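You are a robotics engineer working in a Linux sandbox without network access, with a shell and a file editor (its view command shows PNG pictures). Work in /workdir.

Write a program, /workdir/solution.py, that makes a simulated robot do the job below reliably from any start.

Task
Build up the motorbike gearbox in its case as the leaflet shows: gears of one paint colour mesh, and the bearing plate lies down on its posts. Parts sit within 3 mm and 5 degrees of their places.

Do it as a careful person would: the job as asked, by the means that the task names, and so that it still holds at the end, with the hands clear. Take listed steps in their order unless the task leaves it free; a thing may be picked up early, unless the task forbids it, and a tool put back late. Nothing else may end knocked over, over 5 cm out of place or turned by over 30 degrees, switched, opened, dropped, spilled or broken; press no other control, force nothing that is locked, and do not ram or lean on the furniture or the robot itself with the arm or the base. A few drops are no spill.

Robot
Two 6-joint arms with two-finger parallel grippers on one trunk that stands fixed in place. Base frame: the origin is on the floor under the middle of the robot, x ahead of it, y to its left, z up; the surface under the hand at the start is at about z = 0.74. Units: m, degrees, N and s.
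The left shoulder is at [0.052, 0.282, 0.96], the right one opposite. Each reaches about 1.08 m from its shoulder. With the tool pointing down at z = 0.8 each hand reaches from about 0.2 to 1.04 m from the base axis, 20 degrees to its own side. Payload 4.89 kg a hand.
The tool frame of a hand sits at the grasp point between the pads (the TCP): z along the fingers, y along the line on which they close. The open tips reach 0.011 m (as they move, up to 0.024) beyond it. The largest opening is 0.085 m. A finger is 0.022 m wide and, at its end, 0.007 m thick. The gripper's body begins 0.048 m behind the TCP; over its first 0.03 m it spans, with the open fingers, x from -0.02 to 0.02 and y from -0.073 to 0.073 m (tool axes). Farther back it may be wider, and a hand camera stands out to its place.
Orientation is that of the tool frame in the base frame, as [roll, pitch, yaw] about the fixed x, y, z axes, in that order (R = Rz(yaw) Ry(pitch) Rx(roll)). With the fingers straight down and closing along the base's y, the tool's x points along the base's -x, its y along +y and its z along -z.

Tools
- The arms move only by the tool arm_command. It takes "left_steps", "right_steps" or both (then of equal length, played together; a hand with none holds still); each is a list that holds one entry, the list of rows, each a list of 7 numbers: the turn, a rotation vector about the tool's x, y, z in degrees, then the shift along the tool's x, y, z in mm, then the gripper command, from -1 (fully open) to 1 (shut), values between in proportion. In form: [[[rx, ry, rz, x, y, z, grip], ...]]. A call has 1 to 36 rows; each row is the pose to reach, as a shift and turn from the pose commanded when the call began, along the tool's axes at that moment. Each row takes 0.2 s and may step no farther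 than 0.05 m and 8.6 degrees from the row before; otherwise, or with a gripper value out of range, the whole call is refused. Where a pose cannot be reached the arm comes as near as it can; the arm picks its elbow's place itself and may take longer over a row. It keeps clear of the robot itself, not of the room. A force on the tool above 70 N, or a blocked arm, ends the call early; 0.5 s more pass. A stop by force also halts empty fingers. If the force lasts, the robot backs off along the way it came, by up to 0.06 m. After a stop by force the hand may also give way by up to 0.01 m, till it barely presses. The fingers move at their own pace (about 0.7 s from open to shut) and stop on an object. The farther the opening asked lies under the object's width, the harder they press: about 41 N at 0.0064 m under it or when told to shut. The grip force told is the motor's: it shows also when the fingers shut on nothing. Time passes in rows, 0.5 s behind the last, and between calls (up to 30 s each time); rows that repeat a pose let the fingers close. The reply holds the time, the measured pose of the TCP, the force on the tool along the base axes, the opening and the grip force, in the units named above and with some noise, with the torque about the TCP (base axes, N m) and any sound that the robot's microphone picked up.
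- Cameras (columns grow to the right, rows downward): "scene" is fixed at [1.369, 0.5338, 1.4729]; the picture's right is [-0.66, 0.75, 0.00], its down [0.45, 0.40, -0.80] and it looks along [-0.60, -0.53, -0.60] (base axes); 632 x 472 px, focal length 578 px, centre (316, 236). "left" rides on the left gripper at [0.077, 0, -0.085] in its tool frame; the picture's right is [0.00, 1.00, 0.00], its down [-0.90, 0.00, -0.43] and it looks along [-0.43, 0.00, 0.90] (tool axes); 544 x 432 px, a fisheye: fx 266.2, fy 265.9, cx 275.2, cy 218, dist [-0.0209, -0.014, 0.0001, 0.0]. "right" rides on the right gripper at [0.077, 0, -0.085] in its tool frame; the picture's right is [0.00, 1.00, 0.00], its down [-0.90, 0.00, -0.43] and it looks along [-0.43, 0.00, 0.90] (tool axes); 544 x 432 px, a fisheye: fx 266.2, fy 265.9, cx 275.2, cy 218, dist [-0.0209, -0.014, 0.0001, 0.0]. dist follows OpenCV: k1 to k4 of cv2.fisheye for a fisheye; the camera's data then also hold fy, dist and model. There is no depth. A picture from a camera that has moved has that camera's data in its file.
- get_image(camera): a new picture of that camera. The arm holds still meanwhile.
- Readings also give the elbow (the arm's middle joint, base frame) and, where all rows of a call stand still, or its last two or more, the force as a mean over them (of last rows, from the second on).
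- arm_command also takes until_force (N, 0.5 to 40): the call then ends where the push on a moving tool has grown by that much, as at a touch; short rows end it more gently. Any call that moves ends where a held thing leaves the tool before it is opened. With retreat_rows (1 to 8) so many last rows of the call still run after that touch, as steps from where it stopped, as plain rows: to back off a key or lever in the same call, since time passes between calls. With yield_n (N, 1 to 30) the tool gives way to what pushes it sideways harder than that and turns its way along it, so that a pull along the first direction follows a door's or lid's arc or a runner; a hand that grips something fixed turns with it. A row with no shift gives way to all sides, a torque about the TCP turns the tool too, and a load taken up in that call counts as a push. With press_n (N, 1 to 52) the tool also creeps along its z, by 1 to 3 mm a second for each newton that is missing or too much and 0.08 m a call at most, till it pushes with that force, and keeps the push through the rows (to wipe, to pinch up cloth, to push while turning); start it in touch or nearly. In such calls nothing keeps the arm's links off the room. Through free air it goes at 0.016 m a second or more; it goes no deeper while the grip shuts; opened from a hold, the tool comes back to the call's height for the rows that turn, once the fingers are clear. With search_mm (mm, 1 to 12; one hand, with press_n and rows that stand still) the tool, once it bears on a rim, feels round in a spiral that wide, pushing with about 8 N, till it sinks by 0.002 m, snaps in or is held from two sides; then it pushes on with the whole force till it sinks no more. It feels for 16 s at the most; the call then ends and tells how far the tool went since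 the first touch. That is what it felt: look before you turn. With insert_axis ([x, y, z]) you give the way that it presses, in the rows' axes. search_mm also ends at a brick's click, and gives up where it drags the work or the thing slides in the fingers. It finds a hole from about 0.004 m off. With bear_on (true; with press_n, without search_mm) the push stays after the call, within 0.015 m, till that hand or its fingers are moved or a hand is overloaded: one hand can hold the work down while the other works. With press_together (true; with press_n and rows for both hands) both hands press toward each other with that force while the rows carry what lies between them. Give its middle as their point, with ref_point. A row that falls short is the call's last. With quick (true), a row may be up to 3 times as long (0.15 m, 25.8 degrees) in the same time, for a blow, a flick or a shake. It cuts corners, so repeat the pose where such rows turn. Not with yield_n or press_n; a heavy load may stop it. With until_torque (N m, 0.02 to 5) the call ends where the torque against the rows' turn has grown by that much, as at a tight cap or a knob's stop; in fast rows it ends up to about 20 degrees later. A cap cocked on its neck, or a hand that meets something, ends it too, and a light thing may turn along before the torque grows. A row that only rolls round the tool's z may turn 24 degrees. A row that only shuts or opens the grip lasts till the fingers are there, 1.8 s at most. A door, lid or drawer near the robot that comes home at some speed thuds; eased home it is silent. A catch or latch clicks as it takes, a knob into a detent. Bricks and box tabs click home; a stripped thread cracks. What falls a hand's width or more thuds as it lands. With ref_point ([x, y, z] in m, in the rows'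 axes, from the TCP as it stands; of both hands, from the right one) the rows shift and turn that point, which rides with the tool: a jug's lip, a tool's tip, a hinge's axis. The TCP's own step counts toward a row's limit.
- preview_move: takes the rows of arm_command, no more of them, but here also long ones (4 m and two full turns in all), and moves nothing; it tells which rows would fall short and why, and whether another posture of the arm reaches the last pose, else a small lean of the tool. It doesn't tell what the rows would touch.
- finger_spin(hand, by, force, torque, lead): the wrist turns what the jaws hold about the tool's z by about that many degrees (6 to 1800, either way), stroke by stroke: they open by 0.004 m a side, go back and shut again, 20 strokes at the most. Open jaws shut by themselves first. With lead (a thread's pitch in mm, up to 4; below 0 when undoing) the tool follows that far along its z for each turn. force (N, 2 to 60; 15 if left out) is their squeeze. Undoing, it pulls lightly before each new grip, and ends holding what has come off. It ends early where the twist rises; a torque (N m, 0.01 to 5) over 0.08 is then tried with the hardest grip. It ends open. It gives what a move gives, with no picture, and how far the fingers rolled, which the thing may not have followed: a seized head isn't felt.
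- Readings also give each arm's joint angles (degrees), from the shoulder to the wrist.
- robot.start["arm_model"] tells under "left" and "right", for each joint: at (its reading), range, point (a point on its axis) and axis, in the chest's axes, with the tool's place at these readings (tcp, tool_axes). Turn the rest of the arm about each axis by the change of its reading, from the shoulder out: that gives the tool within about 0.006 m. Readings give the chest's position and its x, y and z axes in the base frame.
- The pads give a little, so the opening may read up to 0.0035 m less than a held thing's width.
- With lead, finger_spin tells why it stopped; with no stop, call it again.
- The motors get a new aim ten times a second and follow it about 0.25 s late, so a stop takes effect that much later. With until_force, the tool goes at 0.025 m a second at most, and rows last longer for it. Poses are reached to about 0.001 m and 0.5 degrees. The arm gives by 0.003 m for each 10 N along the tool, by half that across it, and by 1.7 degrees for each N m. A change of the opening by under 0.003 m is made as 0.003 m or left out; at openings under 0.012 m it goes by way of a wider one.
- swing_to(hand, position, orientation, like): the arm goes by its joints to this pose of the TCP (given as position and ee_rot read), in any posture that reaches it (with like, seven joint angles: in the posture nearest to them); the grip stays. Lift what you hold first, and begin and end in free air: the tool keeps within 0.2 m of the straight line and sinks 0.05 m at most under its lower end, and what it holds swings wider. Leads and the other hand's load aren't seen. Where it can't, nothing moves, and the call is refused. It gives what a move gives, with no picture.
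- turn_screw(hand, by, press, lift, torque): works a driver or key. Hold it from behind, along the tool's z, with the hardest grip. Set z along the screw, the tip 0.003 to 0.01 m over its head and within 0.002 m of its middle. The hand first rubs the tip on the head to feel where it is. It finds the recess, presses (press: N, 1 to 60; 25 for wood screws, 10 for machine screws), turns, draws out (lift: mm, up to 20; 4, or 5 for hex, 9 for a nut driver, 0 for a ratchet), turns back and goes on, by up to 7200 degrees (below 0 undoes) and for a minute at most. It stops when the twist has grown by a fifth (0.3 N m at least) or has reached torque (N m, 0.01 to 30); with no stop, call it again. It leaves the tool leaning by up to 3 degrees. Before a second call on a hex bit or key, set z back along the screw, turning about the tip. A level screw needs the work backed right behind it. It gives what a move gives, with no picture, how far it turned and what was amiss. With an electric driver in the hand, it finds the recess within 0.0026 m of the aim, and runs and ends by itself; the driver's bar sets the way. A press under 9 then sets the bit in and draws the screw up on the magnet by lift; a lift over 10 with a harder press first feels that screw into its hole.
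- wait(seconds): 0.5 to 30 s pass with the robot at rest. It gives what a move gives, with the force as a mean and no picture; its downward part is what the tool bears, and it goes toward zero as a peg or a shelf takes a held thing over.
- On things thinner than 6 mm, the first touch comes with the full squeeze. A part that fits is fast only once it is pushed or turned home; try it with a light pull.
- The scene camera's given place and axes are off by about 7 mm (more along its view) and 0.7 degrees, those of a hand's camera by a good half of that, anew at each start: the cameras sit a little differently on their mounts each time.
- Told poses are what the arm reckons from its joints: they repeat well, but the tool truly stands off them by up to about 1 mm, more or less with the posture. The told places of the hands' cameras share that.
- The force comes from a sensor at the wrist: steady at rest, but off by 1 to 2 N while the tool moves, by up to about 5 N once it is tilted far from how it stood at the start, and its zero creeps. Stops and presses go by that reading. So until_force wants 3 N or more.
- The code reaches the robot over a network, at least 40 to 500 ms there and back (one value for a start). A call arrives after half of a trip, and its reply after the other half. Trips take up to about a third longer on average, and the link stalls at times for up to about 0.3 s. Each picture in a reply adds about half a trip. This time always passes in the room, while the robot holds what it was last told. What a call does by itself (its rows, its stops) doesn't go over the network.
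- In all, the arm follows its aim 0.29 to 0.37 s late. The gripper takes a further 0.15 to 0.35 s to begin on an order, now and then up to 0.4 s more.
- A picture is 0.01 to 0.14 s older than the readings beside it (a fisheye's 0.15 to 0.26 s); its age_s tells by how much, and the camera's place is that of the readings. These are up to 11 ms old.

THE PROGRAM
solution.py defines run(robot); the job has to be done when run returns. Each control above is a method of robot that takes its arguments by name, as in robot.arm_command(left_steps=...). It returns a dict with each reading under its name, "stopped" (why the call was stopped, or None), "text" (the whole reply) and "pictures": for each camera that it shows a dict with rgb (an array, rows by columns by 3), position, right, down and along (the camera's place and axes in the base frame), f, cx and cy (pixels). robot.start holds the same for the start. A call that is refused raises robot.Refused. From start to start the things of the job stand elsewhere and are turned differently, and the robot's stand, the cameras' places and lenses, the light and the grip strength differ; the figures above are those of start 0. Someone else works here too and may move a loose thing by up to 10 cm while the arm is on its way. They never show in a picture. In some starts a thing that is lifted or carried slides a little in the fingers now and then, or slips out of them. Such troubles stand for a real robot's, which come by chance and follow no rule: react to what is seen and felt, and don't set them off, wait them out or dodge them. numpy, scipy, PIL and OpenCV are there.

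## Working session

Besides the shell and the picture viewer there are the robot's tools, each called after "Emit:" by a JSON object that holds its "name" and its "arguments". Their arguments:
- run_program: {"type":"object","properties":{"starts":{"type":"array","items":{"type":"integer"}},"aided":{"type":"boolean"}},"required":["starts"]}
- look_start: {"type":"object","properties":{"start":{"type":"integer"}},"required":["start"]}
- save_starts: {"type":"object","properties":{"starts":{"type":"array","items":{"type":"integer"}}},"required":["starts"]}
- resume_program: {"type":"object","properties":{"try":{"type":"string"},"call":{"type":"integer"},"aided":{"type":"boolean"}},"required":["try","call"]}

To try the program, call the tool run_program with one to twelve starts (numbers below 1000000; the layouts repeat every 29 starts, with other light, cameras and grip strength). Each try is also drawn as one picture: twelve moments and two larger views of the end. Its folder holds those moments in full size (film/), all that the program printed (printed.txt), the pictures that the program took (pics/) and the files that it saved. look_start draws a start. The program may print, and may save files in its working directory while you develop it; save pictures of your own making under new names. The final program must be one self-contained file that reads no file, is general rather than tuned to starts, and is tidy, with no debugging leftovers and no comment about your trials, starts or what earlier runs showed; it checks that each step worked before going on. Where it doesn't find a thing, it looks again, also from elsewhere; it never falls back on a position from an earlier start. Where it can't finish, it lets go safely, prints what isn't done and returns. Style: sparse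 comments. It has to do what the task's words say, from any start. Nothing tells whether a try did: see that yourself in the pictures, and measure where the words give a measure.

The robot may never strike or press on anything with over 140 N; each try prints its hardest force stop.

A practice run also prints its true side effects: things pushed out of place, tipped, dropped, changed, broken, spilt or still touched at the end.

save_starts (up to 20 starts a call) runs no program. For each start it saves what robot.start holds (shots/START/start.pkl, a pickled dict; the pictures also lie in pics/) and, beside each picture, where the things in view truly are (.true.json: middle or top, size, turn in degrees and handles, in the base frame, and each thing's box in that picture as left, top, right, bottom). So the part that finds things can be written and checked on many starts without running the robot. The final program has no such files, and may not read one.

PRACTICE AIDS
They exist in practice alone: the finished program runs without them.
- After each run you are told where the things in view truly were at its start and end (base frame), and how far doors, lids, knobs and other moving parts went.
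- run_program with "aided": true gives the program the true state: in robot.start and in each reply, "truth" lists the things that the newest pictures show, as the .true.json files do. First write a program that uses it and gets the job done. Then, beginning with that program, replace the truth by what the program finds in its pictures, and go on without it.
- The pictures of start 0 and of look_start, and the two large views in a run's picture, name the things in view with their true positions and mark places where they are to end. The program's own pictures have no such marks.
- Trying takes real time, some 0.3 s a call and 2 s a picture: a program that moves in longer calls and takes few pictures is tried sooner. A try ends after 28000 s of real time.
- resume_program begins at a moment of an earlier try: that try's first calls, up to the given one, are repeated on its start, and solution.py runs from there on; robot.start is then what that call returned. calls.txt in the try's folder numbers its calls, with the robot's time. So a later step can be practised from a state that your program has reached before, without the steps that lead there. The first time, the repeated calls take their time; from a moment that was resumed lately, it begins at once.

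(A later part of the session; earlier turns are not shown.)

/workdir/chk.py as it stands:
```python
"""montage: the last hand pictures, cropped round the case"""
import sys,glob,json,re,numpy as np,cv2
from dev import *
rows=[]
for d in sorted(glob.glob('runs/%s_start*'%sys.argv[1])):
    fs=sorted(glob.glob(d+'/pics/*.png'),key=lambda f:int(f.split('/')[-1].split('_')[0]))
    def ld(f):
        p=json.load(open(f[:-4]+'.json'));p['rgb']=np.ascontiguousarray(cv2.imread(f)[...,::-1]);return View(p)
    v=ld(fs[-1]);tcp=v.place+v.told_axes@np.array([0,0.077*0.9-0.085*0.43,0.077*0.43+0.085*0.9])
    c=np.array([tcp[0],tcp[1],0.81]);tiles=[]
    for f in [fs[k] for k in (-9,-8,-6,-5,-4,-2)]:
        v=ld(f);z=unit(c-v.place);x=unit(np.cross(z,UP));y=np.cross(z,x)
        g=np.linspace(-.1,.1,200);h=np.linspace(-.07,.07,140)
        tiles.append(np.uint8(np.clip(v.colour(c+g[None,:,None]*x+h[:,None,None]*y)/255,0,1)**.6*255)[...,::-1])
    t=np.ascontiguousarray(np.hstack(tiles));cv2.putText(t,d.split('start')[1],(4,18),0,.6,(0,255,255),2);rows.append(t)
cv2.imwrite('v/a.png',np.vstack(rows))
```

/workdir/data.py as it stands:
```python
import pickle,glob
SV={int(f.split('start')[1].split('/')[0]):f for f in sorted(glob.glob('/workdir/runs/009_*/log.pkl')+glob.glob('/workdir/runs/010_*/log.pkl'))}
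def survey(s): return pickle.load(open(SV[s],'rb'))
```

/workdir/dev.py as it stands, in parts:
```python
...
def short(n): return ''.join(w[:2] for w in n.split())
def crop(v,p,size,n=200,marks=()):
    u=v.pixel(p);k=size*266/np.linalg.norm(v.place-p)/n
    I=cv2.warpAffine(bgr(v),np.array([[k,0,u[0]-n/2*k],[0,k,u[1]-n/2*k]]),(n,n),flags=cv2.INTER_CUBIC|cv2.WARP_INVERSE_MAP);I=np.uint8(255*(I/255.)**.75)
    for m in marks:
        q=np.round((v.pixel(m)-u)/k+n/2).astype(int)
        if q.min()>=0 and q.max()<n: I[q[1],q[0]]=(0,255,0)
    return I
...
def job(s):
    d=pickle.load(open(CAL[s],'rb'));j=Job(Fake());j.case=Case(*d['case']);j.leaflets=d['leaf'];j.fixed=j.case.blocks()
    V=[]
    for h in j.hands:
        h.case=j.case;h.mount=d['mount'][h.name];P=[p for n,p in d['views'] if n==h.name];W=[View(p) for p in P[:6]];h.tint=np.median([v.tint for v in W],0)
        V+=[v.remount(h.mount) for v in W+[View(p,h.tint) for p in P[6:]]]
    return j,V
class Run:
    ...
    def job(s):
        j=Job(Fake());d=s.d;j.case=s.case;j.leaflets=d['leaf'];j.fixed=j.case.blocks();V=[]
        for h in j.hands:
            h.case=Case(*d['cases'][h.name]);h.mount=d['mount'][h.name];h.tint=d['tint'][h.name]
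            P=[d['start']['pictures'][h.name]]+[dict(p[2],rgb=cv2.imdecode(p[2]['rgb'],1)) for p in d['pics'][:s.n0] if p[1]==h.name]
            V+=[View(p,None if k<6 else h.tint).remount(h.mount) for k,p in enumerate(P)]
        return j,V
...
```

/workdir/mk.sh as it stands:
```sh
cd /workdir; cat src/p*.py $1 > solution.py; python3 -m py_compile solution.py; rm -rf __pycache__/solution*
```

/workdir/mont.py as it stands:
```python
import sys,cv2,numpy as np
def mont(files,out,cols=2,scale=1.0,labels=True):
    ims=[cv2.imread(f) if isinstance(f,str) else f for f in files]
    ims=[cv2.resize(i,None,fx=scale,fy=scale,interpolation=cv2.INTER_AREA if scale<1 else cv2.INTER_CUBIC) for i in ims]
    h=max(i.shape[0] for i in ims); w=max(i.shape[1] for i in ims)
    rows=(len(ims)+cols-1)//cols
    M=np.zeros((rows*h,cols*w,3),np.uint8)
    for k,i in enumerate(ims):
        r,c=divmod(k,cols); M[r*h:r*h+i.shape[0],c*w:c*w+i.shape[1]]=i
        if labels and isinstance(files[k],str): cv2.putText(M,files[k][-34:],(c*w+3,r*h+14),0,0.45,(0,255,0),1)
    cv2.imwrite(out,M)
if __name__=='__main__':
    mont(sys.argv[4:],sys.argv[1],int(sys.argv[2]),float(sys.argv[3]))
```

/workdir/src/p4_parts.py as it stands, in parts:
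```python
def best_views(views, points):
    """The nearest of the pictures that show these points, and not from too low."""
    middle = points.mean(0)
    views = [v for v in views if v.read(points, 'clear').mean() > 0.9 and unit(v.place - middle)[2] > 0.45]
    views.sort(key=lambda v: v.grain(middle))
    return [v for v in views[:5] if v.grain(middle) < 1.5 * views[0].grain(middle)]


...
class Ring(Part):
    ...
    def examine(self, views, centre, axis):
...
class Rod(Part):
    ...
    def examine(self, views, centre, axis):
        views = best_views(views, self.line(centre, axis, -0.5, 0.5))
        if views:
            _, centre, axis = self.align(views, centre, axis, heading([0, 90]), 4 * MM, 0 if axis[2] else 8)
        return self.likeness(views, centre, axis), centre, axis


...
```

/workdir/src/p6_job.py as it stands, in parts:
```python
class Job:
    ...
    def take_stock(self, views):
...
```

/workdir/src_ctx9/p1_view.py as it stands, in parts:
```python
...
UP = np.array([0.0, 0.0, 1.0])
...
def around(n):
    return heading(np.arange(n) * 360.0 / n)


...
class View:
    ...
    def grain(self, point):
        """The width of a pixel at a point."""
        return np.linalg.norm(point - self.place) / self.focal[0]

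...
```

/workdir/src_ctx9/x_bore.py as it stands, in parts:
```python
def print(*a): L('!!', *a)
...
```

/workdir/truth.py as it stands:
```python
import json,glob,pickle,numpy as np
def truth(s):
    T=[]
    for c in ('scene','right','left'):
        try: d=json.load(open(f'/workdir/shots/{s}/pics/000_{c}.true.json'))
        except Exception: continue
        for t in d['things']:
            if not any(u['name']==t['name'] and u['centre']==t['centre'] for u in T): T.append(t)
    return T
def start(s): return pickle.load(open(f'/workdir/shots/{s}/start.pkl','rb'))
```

Emit:
{"name": "run_program", "arguments": {"starts": [654321], "aided": true}}

```text
start 654321: the program ran to its end; ended at 255 s after 92 calls; force stops 0; side effects: none; picture: runs/048_start654321/film.png
truly, at the start (base frame, m): input shaft middle [0.648, 0.216, 0.795], turned 92.0 degrees; output shaft middle [0.703, 0.218, 0.795], turned 92.0 degrees; selector drum middle [0.842, -0.074, 0.789], turned -150.0 degrees; first input gear middle [0.551, -0.178, 0.746], turned 63.0 degrees; first output gear middle [0.589, 0.05, 0.746], turned 1.0 degrees; second input gear middle [1.011, -0.172, 0.746], turned 135.0 degrees; second output gear middle [0.661, -0.093, 0.746], turned 164.0 degrees; third input gear middle [0.575, -0.051, 0.746], turned -39.0 degrees; third output gear middle [0.861, -0.176, 0.746], turned 0.0 degrees; fourth input gear middle [0.581, 0.143, 0.746], turned 155.0 degrees; fourth output gear middle [0.746, -0.122, 0.746], turned 76.0 degrees; thrust collar middle [0.646, -0.016, 0.745], turned 30.0 degrees; case dowel middle [0.921, 0.084, 0.753], turned -165.0 degrees; thrust collar middle [0.87, -0.006, 0.745], turned 129.0 degrees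; case dowel middle [0.678, 0.425, 0.753], turned -110.0 degrees; bearing plate middle [0.812, 0.307, 0.745], turned 12.0 degrees
truly, at the end (base frame, m): input shaft middle [0.648, 0.216, 0.795], turned 92.0 degrees; output shaft middle [0.703, 0.218, 0.795], turned 92.0 degrees; selector drum middle [0.842, -0.074, 0.789], turned -150.0 degrees; first input gear middle [0.551, -0.178, 0.746], turned 63.0 degrees; first output gear middle [0.589, 0.05, 0.746], turned 1.0 degrees; second input gear middle [1.011, -0.172, 0.746], turned 135.0 degrees; second output gear middle [0.661, -0.093, 0.746], turned 164.0 degrees; third input gear middle [0.575, -0.051, 0.746], turned -39.0 degrees; third output gear middle [0.861, -0.176, 0.746], turned 0.0 degrees; fourth input gear middle [0.581, 0.143, 0.746], turned 155.0 degrees; fourth output gear middle [0.746, -0.122, 0.746], turned 76.0 degrees; thrust collar middle [0.646, -0.016, 0.745], turned 30.0 degrees; case dowel middle [0.921, 0.084, 0.753], turned -165.0 degrees; thrust collar middle [0.87, -0.006, 0.745], turned 129.0 degrees; case dowel middle [0.678, 0.425, 0.753], turned -110.0 degrees; bearing plate middle [0.812, 0.307, 0.745], turned 12.0 degrees
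#92 Not fitted: input shaft, output shaft, white output gear, white input gear, yellow output gear, yellow input gear, red output gear, red input gear, blue input gear, blue output gear, thrust collar, thrust collar, case dowel, case dowel, selector drum, bearing plate.
```

```bash
cd /workdir && cut -c1-260 runs/048_*/dbg.txt; tail -n 26 runs/048_*/all.txt | sed 's/  */ /g' | cut -c1-175
```

```text
65 146s stock; missing: ['yellow input gear'] [726.6  66.5 740. ] 91.6
74 201s !! the fingers did not get the case dowel None [-0.2  0.1 -0.6]
82 222s !! the fingers did not get the case dowel None [-0.2 -0.3 -0.7]
89 244s !! the right arm fell short of its aim (stopped in row 1 (right hand): the force on the tool changed by as much as was asked; the commanded pose now lies on the row's line, as far along as the tool got) None [ 0.2  0.  -0.2]
90 248s went False None
91 250s went False None
92 255s !! Not fitted: input shaft, output shaft, white output gear, white input gear, yellow output gear, yellow input gear, red output gear, red input gear, blue input gear, blue output gear, thrust collar, thrust collar, case dowel, case dowel, selector dru
92 255s end; real 163 s, cpu 45
67 r 22 [ -0. 0.1 150.5 -96.1 665.9 -230.9 -1. ] -> [ 437.3 -534.7 1129.1] [179.9, 0.0, -172.7] [0.4, 0.0, -0.3] 0.0852 
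68 r 2 [ 0.1 -0. 7.3 20.4 -22.9 -10.9 -1. ] -> [ 419.8 -560. 1139.7] [-180.0, 0.1, 179.7] [0.5, -0.4, -0.3] 0.0852 
69 l 17 [ -0.1 -0.1 73.6 -256. -480.6 304.2 0.3] -> [676. 78.8 836.5] [-179.7, 0.0, 106.6] [0.1, 0.5, -0.2] 0.0284 
70 l 13 [-0.3 -0. -0. 0.8 1.8 58.3 0.3] until_force=5.0 -> [678.1 80.2 778.6] [179.8, 0.1, 106.7] [-0.3, -0.3, 0.1] 0.0284 
71 l 1 [0. 0. 0. 0. 0. 0. 1.] -> [678.5 80.4 778.6] [179.8, 0.1, 105.5] [1.8, 1.3, 0.1] 0.0095 
72 l 13 [ 0.2 0.1 -1.1 -0.2 -0.2 -57. 1. ] until_force=25 -> [678.5 80.4 778.6] [179.9, 0.1, 105.3] [3.0, 2.5, 0.2] 0.0092 stopped in row 4 (left hand): the force on the tool 
73 l 1 [0. 0. 0. 0. 0. 0. 0.3] -> [678.5 80.4 778.6] [179.9, 0.1, 105.2] [-0.2, 0.1, 0.2] 0.0287 
74 l 5 [ 0.1 0.1 -1.4 -0.2 -0.3 -57. 0.3] -> [677.3 79.7 836. ] [179.9, 0.1, 108.4] [-0.2, 0.1, -0.6] 0.0287 
75 l 1 [0. 0. 0. 0. 0. 0. 0.3] -> [677.2 79.6 835.9] [179.9, 0.0, 108.4] [-0.1, 0.1, -0.8] 0.0287 
76 l 22 [ 0. 0.1 -148.2 -27.8 94. 0.9 0.3] -> [775.7 83.6 835. ] [179.5, -0.1, -103.1] [-0.7, 0.0, 0.0] 0.0287 
77 l 1 [ 0.5 -0.1 0.3 0.8 0.3 -0.2 0.3] -> [774.9 82.7 835. ] [-179.8, 0.2, -103.2] [-0.9, -0.1, 0.0] 0.0287 
78 l 12 [-0.2 0.2 0.2 -0. -0. 56.8 0.3] until_force=5.0 -> [775.4 82.4 778.5] [-180.0, -0.3, -103.7] [-0.2, 0.3, 1.1] 0.0287 
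79 l 1 [0. 0. 0. 0. 0. 0. 1.] -> [774.4 82.8 778.2] [179.9, -0.3, -102.5] [-2.9, 0.1, 1.4] 0.0095 
80 l 13 [ 0.1 -0.3 0.9 0.5 -1. -57.3 1. ] until_force=25 -> [774.3 82.8 778.2] [180.0, -0.2, -102.1] [-5.0, 0.9, -1.7] 0.0095 stopped in row 5 (left hand): the force on the to
81 l 1 [0. 0. 0. 0. 0. 0. 0.3] -> [774.5 82.8 778.4] [-179.9, -0.2, -102.1] [-0.2, 0.4, -0.1] 0.0287 
82 l 5 [ -0.1 -0.2 1.3 0.4 -1.1 -57.1 0.3] -> [776.1 81.8 836. ] [-179.8, 0.2, -105.1] [-0.2, -0.3, -0.7] 0.0287 
83 r 1 [0. 0. 0. 0. 0. 0. 0.3] -> [ 420.2 -559.9 1140.4] [-180.0, 0.0, 179.7] [0.4, -0.1, -0.1] 0.0287 
84 l 21 [ -0. 0.3 74.9 -370. 467.3 -304.4 0.3] -> [ 422.6 561.7 1140.8] [-179.9, 0.0, 179.6] [0.0, -0.2, -0.4] 0.0287 
85 r 20 [ -0. -0. -106.9 -253.6 641.1 305.2 0.3] -> [677.1 80. 834.9] [-180.0, -0.2, -73.5] [-0.3, -0.3, 0.0] 0.0287 
86 r 12 [ 0. -0.2 -0.1 -0.2 -0.1 56.7 0.3] until_force=5.0 -> [676.9 80.2 778.4] [179.7, 0.2, -73.0] [0.1, -0.2, 0.3] 0.0287 
87 r 1 [0. 0. 0. 0. 0. 0. 1.] -> [678.2 80.6 778.5] [-180.0, 0.2, -74.4] [1.9, 2.3, 0.0] 0.0095 
88 r 3 [ -0. 0. 0. -0.3 -0. -80. 1. ] until_force=20.0 -> [678.2 80.6 778.5] [179.9, 0.2, -75.2] [2.3, 3.3, -0.1] 0.0092 stopped in row 1 (right hand): the force on the tool c
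89 r 1 [0. 0. 0. 0. 0. 0. 0.5] -> [677.7 79.9 778.7] [179.9, 0.2, -73.2] [0.2, 0.0, -0.2] 0.0201 
90 r 3 [ 0.1 -0. -0. -0.3 0.1 -80. 0.5] until_force=20.0 -> [677.4 79.8 859. ] [179.9, 0.2, -73.2] [0.1, -0.5, -0.7] 0.0201 
91 r 3 [ 0.1 -0. -0. -0.3 0.1 -80. 0.5] -> [677.4 79.6 939.2] [-179.9, 0.3, -73.2] [0.3, -0.2, -0.6] 0.0201 
92 r 19 [ 0.2 0.3 106.8 536.8 430.9 -204.4 0.5] -> [ 418.6 -558.7 1139.9] [-179.8, 0.2, 180.0] [0.6, 0.2, -0.2] 0.0201 
```

```bash
cd /workdir && cat > t41.py <<'E'
from dev import *
r=Run('048*');j,V=r.job();j.take_stock(V)
print([(short(p.name),None if p.centre is None else np.int32(p.centre[:2]*1e3).tolist()) for p in j.parts])
p=j.parts[5];c=np.array([1.011,-.172,.746]);W=best_views(V,c+around(36)*.017);print(p.name,[(round(v.grain(c)*1e3,2),round(float(p.examine([v],c,UP)[0]),2),round(float(j.parts[10].examine([v],c,UP)[0]),2)) for v in W],p.examine(V,c,UP))
cv2.imwrite('v/a.png',np.hstack([crop(v,c,.12) for v in W]))
E
rm v/a.png; python t41.py
```

```text
[('insh', [647, 216]), ('oush', [702, 218]), ('whouge', [588, 50]), ('whinge', [550, -177]), ('yeouge', [660, -92]), ('yeinge', None), ('reouge', [859, -174]), ('reinge', [574, -50]), ('blinge', [580, 143]), ('blouge', [745, -121]), ('thco', [868, -5]), ('thco', [645, -15]), ('cado', [677, 424]), ('cado', [920, 84]), ('sedr', [841, -72]), ('bepl', [812, 307])]
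yellow input gear [(np.float64(1.62), 0.01, 0.01), (np.float64(1.69), 0.0, 0.0), (np.float64(1.77), 0.98, 0.1), (np.float64(1.79), 0.01, 0.01), (np.float64(1.85), 0.16, 0.1)] (np.float64(0.08457646807030438), array([ 1.01 , -0.17 ,  0.746]), array([0., 0., 1.]))
```

View /workdir/v/a.png

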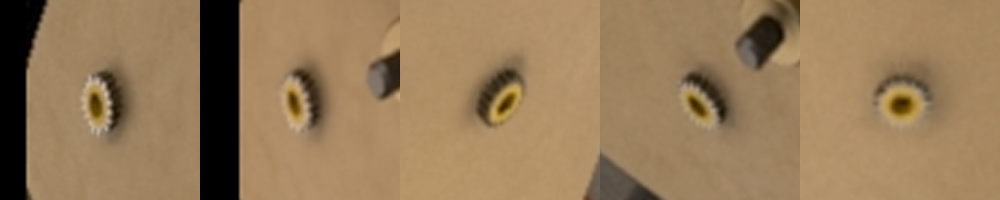

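```bash
cd /workdir && sh mk.sh && awk 'length>125' solution.py; wc -l solution.py; grep -n "open(\|pickle\|_dbg" solution.py
```

```text
1942 solution.py
```

Emit:
{"name": "run_program", "arguments": {"starts": [2001,31415,271828,500500,612345,808080,919191]}}

```text
start 2001: the program ran to its end; ended at 1027 s after 487 calls; force stops 0; side effects: none; picture: runs/049_start2001/film.png
truly, at the start (base frame, m): input shaft middle [0.61, 0.133, 0.795], turned 82.0 degrees; output shaft middle [0.664, 0.125, 0.795], turned 82.0 degrees; selector drum middle [0.921, 0.174, 0.789], turned -124.0 degrees; first input gear middle [0.545, -0.251, 0.746], turned -178.0 degrees; first output gear middle [0.925, -0.139, 0.746], turned 167.0 degrees; second input gear middle [0.697, -0.306, 0.746], turned 141.0 degrees; second output gear middle [0.588, -0.018, 0.746], turned -135.0 degrees; third input gear middle [0.476, -0.354, 0.746], turned -78.0 degrees; third output gear middle [0.58, -0.141, 0.746], turned 57.0 degrees; fourth input gear middle [0.879, 0.021, 0.746], turned 153.0 degrees; fourth output gear middle [0.754, -0.227, 0.746], turned 151.0 degrees; thrust collar middle [0.777, -0.027, 0.745], turned -24.0 degrees; case dowel middle [0.865, -0.056, 0.753], turned 180.0 degrees; thrust collar middle [0.802, -0.088, 0.745], turned -178.0 degrees; case dowel middle [0.784, -0.143, 0.753], turned -119.0 degrees; bearing plate middle [0.782, 0.272, 0.745], turned 20.0 degrees
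truly, at the end (base frame, m): input shaft middle [0.69, -0.075, 0.801], turned 167.0 degrees; output shaft middle [0.693, -0.034, 0.801], turned 78.0 degrees; selector drum middle [0.686, -0.12, 0.801], turned -38.0 degrees; first input gear middle [0.69, -0.074, 0.783], turned 177.0 degrees; first output gear middle [0.693, -0.033, 0.783], turned 122.0 degrees; second input gear middle [0.69, -0.075, 0.794], turned 134.0 degrees; second output gear middle [0.693, -0.034, 0.795], turned -55.0 degrees; third input gear middle [0.69, -0.075, 0.806], turned 12.0 degrees; third output gear middle [0.693, -0.033, 0.806], turned 126.0 degrees; fourth input gear middle [0.689, -0.074, 0.818], turned -105.0 degrees; fourth output gear middle [0.693, -0.034, 0.818], turned -101.0 degrees; thrust collar middle [0.693, -0.034, 0.829], turned -119.0 degrees; case dowel middle [0.684, -0.153, 0.837], turned -125.0 degrees; bearing plate middle [0.69, -0.069, 0.841], turned 86.0 degrees; hub leaflet middle [0.36, -0.632, 0.873], turned 86.0 degrees; blue mailer middle [0.463, 0.583, 0.741], turned -94.0 degrees
Trying again: the white output gear slipped out of the fingers.
Trying again: the yellow output gear slipped out of the fingers.
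The gearbox is built up.

start 31415: the program ran to its end; ended at 1007 s after 450 calls; force stops 0; side effects: none; picture: runs/049_start31415/film.png
truly, at the start (base frame, m): input shaft middle [0.711, -0.181, 0.795], turned -88.0 degrees; output shaft middle [0.656, -0.183, 0.795], turned -88.0 degrees; selector drum middle [0.544, 0.002, 0.755], turned -95.0 degrees; first input gear middle [0.421, 0.021, 0.746], turned 173.0 degrees; first output gear middle [0.359, 0.089, 0.746], turned -99.0 degrees; second input gear middle [0.511, -0.041, 0.746], turned 49.0 degrees; second output gear middle [0.591, 0.257, 0.746], turned 78.0 degrees; third input gear middle [0.896, 0.288, 0.746], turned 50.0 degrees; third output gear middle [0.581, 0.167, 0.746], turned -163.0 degrees; fourth input gear middle [0.737, 0.213, 0.746], turned 6.0 degrees; fourth output gear middle [0.76, -0.098, 0.746], turned 105.0 degrees; thrust collar middle [0.758, 0.127, 0.745], turned -122.0 degrees; case dowel middle [0.681, 0.123, 0.753], turned 67.0 degrees; thrust collar middle [0.764, -0.208, 0.745], turned 33.0 degrees; case dowel middle [0.754, -0.045, 0.753], turned 85.0 degrees; bearing plate middle [0.556, -0.317, 0.745], turned -47.0 degrees
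truly, at the end (base frame, m): input shaft middle [0.649, -0.008, 0.801], turned 10.0 degrees; output shaft middle [0.648, -0.049, 0.801], turned -88.0 degrees; selector drum middle [0.649, 0.038, 0.801], turned 33.0 degrees; first input gear middle [0.649, -0.008, 0.783], turned 172.0 degrees; first output gear middle [0.649, -0.049, 0.783], turned -100.0 degrees; second input gear middle [0.649, -0.008, 0.794], turned 48.0 degrees; second output gear middle [0.649, -0.048, 0.795], turned 75.0 degrees; third input gear middle [0.649, -0.007, 0.806], turned -110.0 degrees; third output gear middle [0.649, -0.048, 0.806], turned -166.0 degrees; fourth input gear middle [0.649, -0.008, 0.818], turned 167.0 degrees; fourth output gear middle [0.649, -0.049, 0.818], turned 63.0 degrees; thrust collar middle [0.649, -0.008, 0.829], turned -125.0 degrees; case dowel middle [0.648, -0.098, 0.837], turned 48.0 degrees; case dowel middle [0.65, 0.07, 0.837], turned 81.0 degrees; bearing plate middle [0.649, -0.013, 0.841], turned -91.0 degrees; mailer leaflet middle [0.525, -0.746, 0.873], turned 89.0 degrees
Trying again: the blue input gear slipped out of the fingers.
The gearbox is built up.

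start 271828: the program ran to its end; ended at 1178 s after 515 calls; force stops 0; side effects: none; picture: runs/049_start271828/film.png
truly, at the start (base frame, m): input shaft middle [0.765, 0.102, 0.795], turned 94.0 degrees; output shaft middle [0.82, 0.106, 0.795], turned 94.0 degrees; selector drum middle [0.752, 0.031, 0.795], turned -19.0 degrees; first input gear middle [1.017, -0.197, 0.746], turned 19.0 degrees; first output gear middle [0.906, -0.322, 0.746], turned 154.0 degrees; second input gear middle [0.992, -0.105, 0.746], turned -17.0 degrees; second output gear middle [0.648, -0.397, 0.746], turned -113.0 degrees; third input gear middle [0.742, -0.288, 0.746], turned 28.0 degrees; third output gear middle [1.03, -0.311, 0.746], turned 90.0 degrees; fourth input gear middle [0.698, -0.056, 0.746], turned -131.0 degrees; fourth output gear middle [0.705, -0.215, 0.746], turned 85.0 degrees; thrust collar middle [1.039, -0.043, 0.745], turned -139.0 degrees; case dowel middle [0.873, -0.247, 0.753], turned 49.0 degrees; thrust collar middle [0.846, 0.182, 0.745], turned -108.0 degrees; case dowel middle [0.731, 0.154, 0.753], turned -76.0 degrees; bearing plate middle [0.718, 0.282, 0.745], turned 45.0 degrees
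truly, at the end (base frame, m): selector drum middle [0.821, -0.124, 0.801], turned -17.0 degrees; first input gear middle [0.819, -0.078, 0.783], turned 107.0 degrees; first output gear middle [0.817, -0.037, 0.783], turned -113.0 degrees; second input gear middle [0.819, -0.078, 0.794], turned 45.0 degrees; second output gear middle [0.818, -0.037, 0.795], turned -33.0 degrees; third input gear middle [0.819, -0.078, 0.806], turned 29.0 degrees; third output gear middle [0.817, -0.037, 0.806], turned -175.0 degrees; fourth input gear middle [0.819, -0.078, 0.818], turned 156.0 degrees; fourth output gear middle [0.817, -0.037, 0.818], turned 86.0 degrees; case dowel middle [0.822, -0.156, 0.837], turned 146.0 degrees; bearing plate middle [0.819, -0.072, 0.841], turned 93.0 degrees; hub leaflet middle [0.555, -0.669, 0.873], turned 92.0 degrees; blue mailer front wall middle [0.434, 0.547, 0.741], turned to 0.0 degrees (shut 90.0, open 0.0); blue mailer middle [0.519, 0.55, 0.741], turned -88.0 degrees; blue mailer left front ear middle [0.43, 0.662, 0.741], turned to -0.0 degrees (shut 90.0, open 0.0); blue mailer right front ear middle [0.44, 0.432, 0.741], turned to -0.0 degrees (shut 90.0, open 0.0)
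truly, parts that move: blue mailer front wall turns from 90 (shut) to 0 (open) degrees: 0 at the start, 0 to 0 on the way, 0 at the end; blue mailer left front ear turns from 90 (shut) to 0 (open) degrees: -0 at the start, -0 to -0 on the way, -0 at the end; blue mailer right front ear turns from 90 (shut) to 0 (open) degrees: -0 at the start, -0 to -0 on the way, -0 at the end
The gearbox is built up.

start 500500: the program ran to its end; ended at 1444 s after 697 calls; force stops 0; side effects: none; picture: runs/049_start500500/film.png
truly, at the start (base frame, m): input shaft middle [0.693, 0.106, 0.795], turned 87.0 degrees; output shaft middle [0.748, 0.103, 0.795], turned 87.0 degrees; selector drum middle [0.663, -0.009, 0.789], turned 71.0 degrees; first input gear middle [0.904, -0.361, 0.746], turned 3.0 degrees; first output gear middle [0.874, -0.225, 0.746], turned -2.0 degrees; second input gear middle [0.917, 0.009, 0.746], turned 80.0 degrees; second output gear middle [0.667, -0.085, 0.746], turned -50.0 degrees; third input gear middle [0.774, -0.31, 0.746], turned -80.0 degrees; third output gear middle [0.998, -0.052, 0.746], turned 56.0 degrees; fourth input gear middle [0.732, -0.245, 0.746], turned -98.0 degrees; fourth output gear middle [0.953, -0.224, 0.746], turned -106.0 degrees; thrust collar middle [0.881, 0.24, 0.745], turned -2.0 degrees; case dowel middle [0.872, -0.074, 0.745], turned 92.0 degrees; thrust collar middle [0.928, -0.132, 0.745], turned 59.0 degrees; case dowel middle [0.681, -0.169, 0.753], turned -13.0 degrees; bearing plate middle [0.703, 0.274, 0.745], turned 113.0 degrees
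truly, at the end (base frame, m): output shaft middle [0.787, -0.033, 0.801], turned 88.0 degrees; selector drum middle [0.789, -0.12, 0.801], turned 72.0 degrees; first input gear middle [0.788, -0.074, 0.783], turned 4.0 degrees; first output gear middle [0.787, -0.033, 0.783], turned -32.0 degrees; second input gear middle [0.788, -0.074, 0.794], turned -139.0 degrees; second output gear middle [0.787, -0.033, 0.795], turned -78.0 degrees; third input gear middle [0.788, -0.074, 0.806], turned -99.0 degrees; third output gear middle [0.787, -0.032, 0.806], turned 118.0 degrees; fourth input gear middle [0.788, -0.074, 0.818], turned -98.0 degrees; fourth output gear middle [0.787, -0.032, 0.818], turned -59.0 degrees; case dowel middle [0.786, 0.016, 0.837], turned 151.0 degrees; bearing plate middle [0.788, -0.067, 0.841], turned 91.0 degrees; hub leaflet middle [0.516, -0.662, 0.873], turned 92.0 degrees; blue mailer middle [0.496, 0.558, 0.741], turned -88.0 degrees; blue mailer right front ear middle [0.415, 0.441, 0.741], turned to -0.0 degrees (shut 90.0, open 0.0); blue mailer right outer wall middle [0.5, 0.436, 0.741], turned to -0.0 degrees (shut 90.0, open 0.0)
truly, parts that move: blue mailer right front ear turns from 90 (shut) to 0 (open) degrees: -0 at the start, -0 to -0 on the way, -0 at the end; blue mailer right outer wall turns from 90 (shut) to 0 (open) degrees: -0 at the start, -0 to -0 on the way, -0 at the end
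Trying again: the white output gear slipped out of the fingers.
Trying again: the yellow input gear slipped out of the fingers.
Trying again: the fingers did not get the yellow input gear.
Trying again: the thrust collar slipped out of the fingers.
Trying again: the fingers did not get the thrust collar.
The gearbox is built up.

start 612345: the program ran to its end; ended at 1034 s after 521 calls; force stops 0; side effects: none; picture: runs/049_start612345/film.png
truly, at the start (base frame, m): input shaft middle [0.672, -0.002, 0.795], turned 90.0 degrees; output shaft middle [0.727, -0.001, 0.795], turned 90.0 degrees; selector drum middle [0.858, -0.064, 0.789], turned -175.0 degrees; first input gear middle [0.855, -0.322, 0.746], turned 42.0 degrees; first output gear middle [0.723, -0.363, 0.746], turned 57.0 degrees; second input gear middle [0.935, -0.42, 0.746], turned 102.0 degrees; second output gear middle [0.581, -0.299, 0.746], turned 74.0 degrees; third input gear middle [0.503, -0.388, 0.746], turned -75.0 degrees; third output gear middle [0.987, -0.163, 0.746], turned 161.0 degrees; fourth input gear middle [0.584, -0.165, 0.746], turned -32.0 degrees; fourth output gear middle [0.946, -0.353, 0.746], turned -140.0 degrees; thrust collar middle [0.613, 0.024, 0.745], turned 14.0 degrees; case dowel middle [0.817, 0.139, 0.753], turned -59.0 degrees; thrust collar middle [0.839, -0.26, 0.745], turned -97.0 degrees; case dowel middle [0.638, -0.189, 0.753], turned 96.0 degrees; bearing plate middle [0.647, 0.101, 0.745], turned 9.0 degrees
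truly, at the end (base frame, m): input shaft middle [0.732, -0.162, 0.801], turned 168.0 degrees; selector drum middle [0.731, -0.208, 0.801], turned -176.0 degrees; first output gear middle [0.734, -0.121, 0.783], turned 57.0 degrees; second input gear middle [0.732, -0.162, 0.794], turned 101.0 degrees; second output gear middle [0.733, -0.121, 0.795], turned 72.0 degrees; third input gear middle [0.732, -0.162, 0.806], turned -42.0 degrees; third output gear middle [0.733, -0.121, 0.806], turned -133.0 degrees; fourth input gear middle [0.732, -0.162, 0.818], turned -33.0 degrees; fourth output gear middle [0.733, -0.121, 0.818], turned -66.0 degrees; case dowel middle [0.729, -0.24, 0.837], turned 32.0 degrees; bearing plate middle [0.732, -0.156, 0.841], turned 88.0 degrees; hub leaflet middle [0.424, -0.732, 0.873], turned 88.0 degrees; blue mailer left front ear middle [0.399, 0.604, 0.741], turned to -0.0 degrees (shut 90.0, open 0.0); blue mailer front wall middle [0.394, 0.49, 0.741], turned to 0.0 degrees (shut 90.0, open 0.0); blue mailer left outer wall middle [0.483, 0.609, 0.741], turned to -0.0 degrees (shut 90.0, open 0.0); blue mailer middle [0.479, 0.487, 0.741], turned -92.0 degrees
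truly, parts that move: blue mailer left front ear turns from 90 (shut) to 0 (open) degrees: -0 at the start, -0 to -0 on the way, -0 at the end; blue mailer front wall turns from 90 (shut) to 0 (open) degrees: 0 at the start, 0 to 0 on the way, 0 at the end; blue mailer left outer wall turns from 90 (shut) to 0 (open) degrees: -0 at the start, -0 to -0 on the way, -0 at the end
Trying again: the white input gear slipped out of the fingers.
Trying again: the red input gear slipped out of the fingers.
The gearbox is built up.

start 808080: the program ran to its end; ended at 942 s after 419 calls; force stops 0; side effects: none; picture: runs/049_start808080/film.png
truly, at the start (base frame, m): input shaft middle [0.77, -0.047, 0.795], turned -92.0 degrees; output shaft middle [0.715, -0.045, 0.795], turned -92.0 degrees; selector drum middle [0.483, 0.004, 0.789], turned -174.0 degrees; first input gear middle [0.323, 0.24, 0.746], turned 86.0 degrees; first output gear middle [0.575, 0.271, 0.746], turned 170.0 degrees; second input gear middle [0.518, 0.062, 0.746], turned -84.0 degrees; second output gear middle [0.577, 0.118, 0.746], turned -7.0 degrees; third input gear middle [0.763, 0.338, 0.746], turned -101.0 degrees; third output gear middle [0.679, 0.318, 0.746], turned 0.0 degrees; fourth input gear middle [0.485, 0.218, 0.746], turned 91.0 degrees; fourth output gear middle [0.401, 0.298, 0.746], turned -171.0 degrees; thrust collar middle [0.631, -0.176, 0.745], turned 58.0 degrees; case dowel middle [0.787, 0.124, 0.753], turned -69.0 degrees; thrust collar middle [0.804, 0.173, 0.745], turned -86.0 degrees; case dowel middle [0.669, 0.257, 0.753], turned 104.0 degrees; bearing plate middle [0.789, -0.208, 0.745], turned 122.0 degrees
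truly, at the end (base frame, m): selector drum middle [0.674, 0.168, 0.801], turned -179.0 degrees; first output gear middle [0.683, 0.081, 0.783], turned 166.0 degrees; second input gear middle [0.679, 0.122, 0.794], turned -87.0 degrees; second output gear middle [0.682, 0.081, 0.795], turned -80.0 degrees; third input gear middle [0.678, 0.122, 0.806], turned -106.0 degrees; third output gear middle [0.682, 0.081, 0.806], turned -84.0 degrees; fourth input gear middle [0.679, 0.122, 0.818], turned 86.0 degrees; fourth output gear middle [0.683, 0.081, 0.818], turned -175.0 degrees; case dowel middle [0.687, 0.033, 0.837], turned -74.0 degrees; case dowel middle [0.671, 0.2, 0.837], turned 101.0 degrees; bearing plate middle [0.679, 0.116, 0.841], turned -84.0 degrees; mailer leaflet middle [0.635, -0.625, 0.873], turned 95.0 degrees; sprocket nut middle [0.513, 0.548, 0.745], turned -175.0 degrees; sprocket nut middle [0.518, 0.497, 0.745], turned -175.0 degrees; wheel spacer middle [0.508, 0.653, 0.747], turned -85.0 degrees; sprocket nut middle [0.565, 0.527, 0.745], turned -175.0 degrees
The gearbox is built up.

start 919191: the program ran to its end; ended at 1140 s after 521 calls; force stops 0; side effects: none; picture: runs/049_start919191/film.png
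truly, at the start (base frame, m): input shaft middle [0.69, 0.158, 0.795], turned 89.0 degrees; output shaft middle [0.745, 0.157, 0.795], turned 89.0 degrees; selector drum middle [0.907, 0.046, 0.789], turned 39.0 degrees; first input gear middle [0.645, 0.044, 0.746], turned -10.0 degrees; first output gear middle [1.044, -0.254, 0.746], turned -134.0 degrees; second input gear middle [0.887, -0.208, 0.746], turned -91.0 degrees; second output gear middle [0.647, -0.201, 0.746], turned -3.0 degrees; third input gear middle [0.815, -0.204, 0.746], turned -130.0 degrees; third output gear middle [1.008, -0.102, 0.746], turned -29.0 degrees; fourth input gear middle [0.789, -0.284, 0.746], turned -39.0 degrees; fourth output gear middle [0.576, -0.331, 0.746], turned 34.0 degrees; thrust collar middle [0.933, 0.1, 0.745], turned -62.0 degrees; case dowel middle [0.882, -0.073, 0.753], turned 37.0 degrees; thrust collar middle [0.671, -0.127, 0.745], turned 44.0 degrees; case dowel middle [0.934, -0.093, 0.753], turned -33.0 degrees; bearing plate middle [0.717, 0.28, 0.745], turned 20.0 degrees
truly, at the end (base frame, m): input shaft middle [0.777, -0.019, 0.801], turned 172.0 degrees; output shaft middle [0.778, 0.022, 0.801], turned 87.0 degrees; selector drum middle [0.776, -0.065, 0.801], turned 147.0 degrees; first input gear middle [0.778, -0.019, 0.783], turned -12.0 degrees; first output gear middle [0.778, 0.022, 0.783], turned -59.0 degrees; second input gear middle [0.777, -0.019, 0.794], turned -92.0 degrees; second output gear middle [0.779, 0.022, 0.795], turned -4.0 degrees; third input gear middle [0.778, -0.019, 0.806], turned -131.0 degrees; third output gear middle [0.778, 0.022, 0.806], turned 37.0 degrees; fourth input gear middle [0.778, -0.019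, 0.818], turned -41.0 degrees; fourth output gear middle [0.779, 0.022, 0.818], turned 123.0 degrees; case dowel middle [0.779, 0.071, 0.837], turned 36.0 degrees; case dowel middle [0.776, -0.097, 0.837], turned 36.0 degrees; bearing plate middle [0.778, -0.013, 0.841], turned 89.0 degrees; hub leaflet middle [0.478, -0.594, 0.873], turned 89.0 degrees; blue mailer front wall middle [0.43, 0.627, 0.741], turned to 0.0 degrees (shut 90.0, open 0.0)
truly, parts that move: blue mailer front wall turns from 90 (shut) to 0 (open) degrees: 0 at the start, 0 to 0 on the way, 0 at the end
Trying again: the fingers met something on their way to the red output gear.
The gearbox is built up.
```

```bash
cd /workdir && cp solution.py solution_ok.bak && rm v/a.png; python chk.py 049
```

```text
(no output)
```

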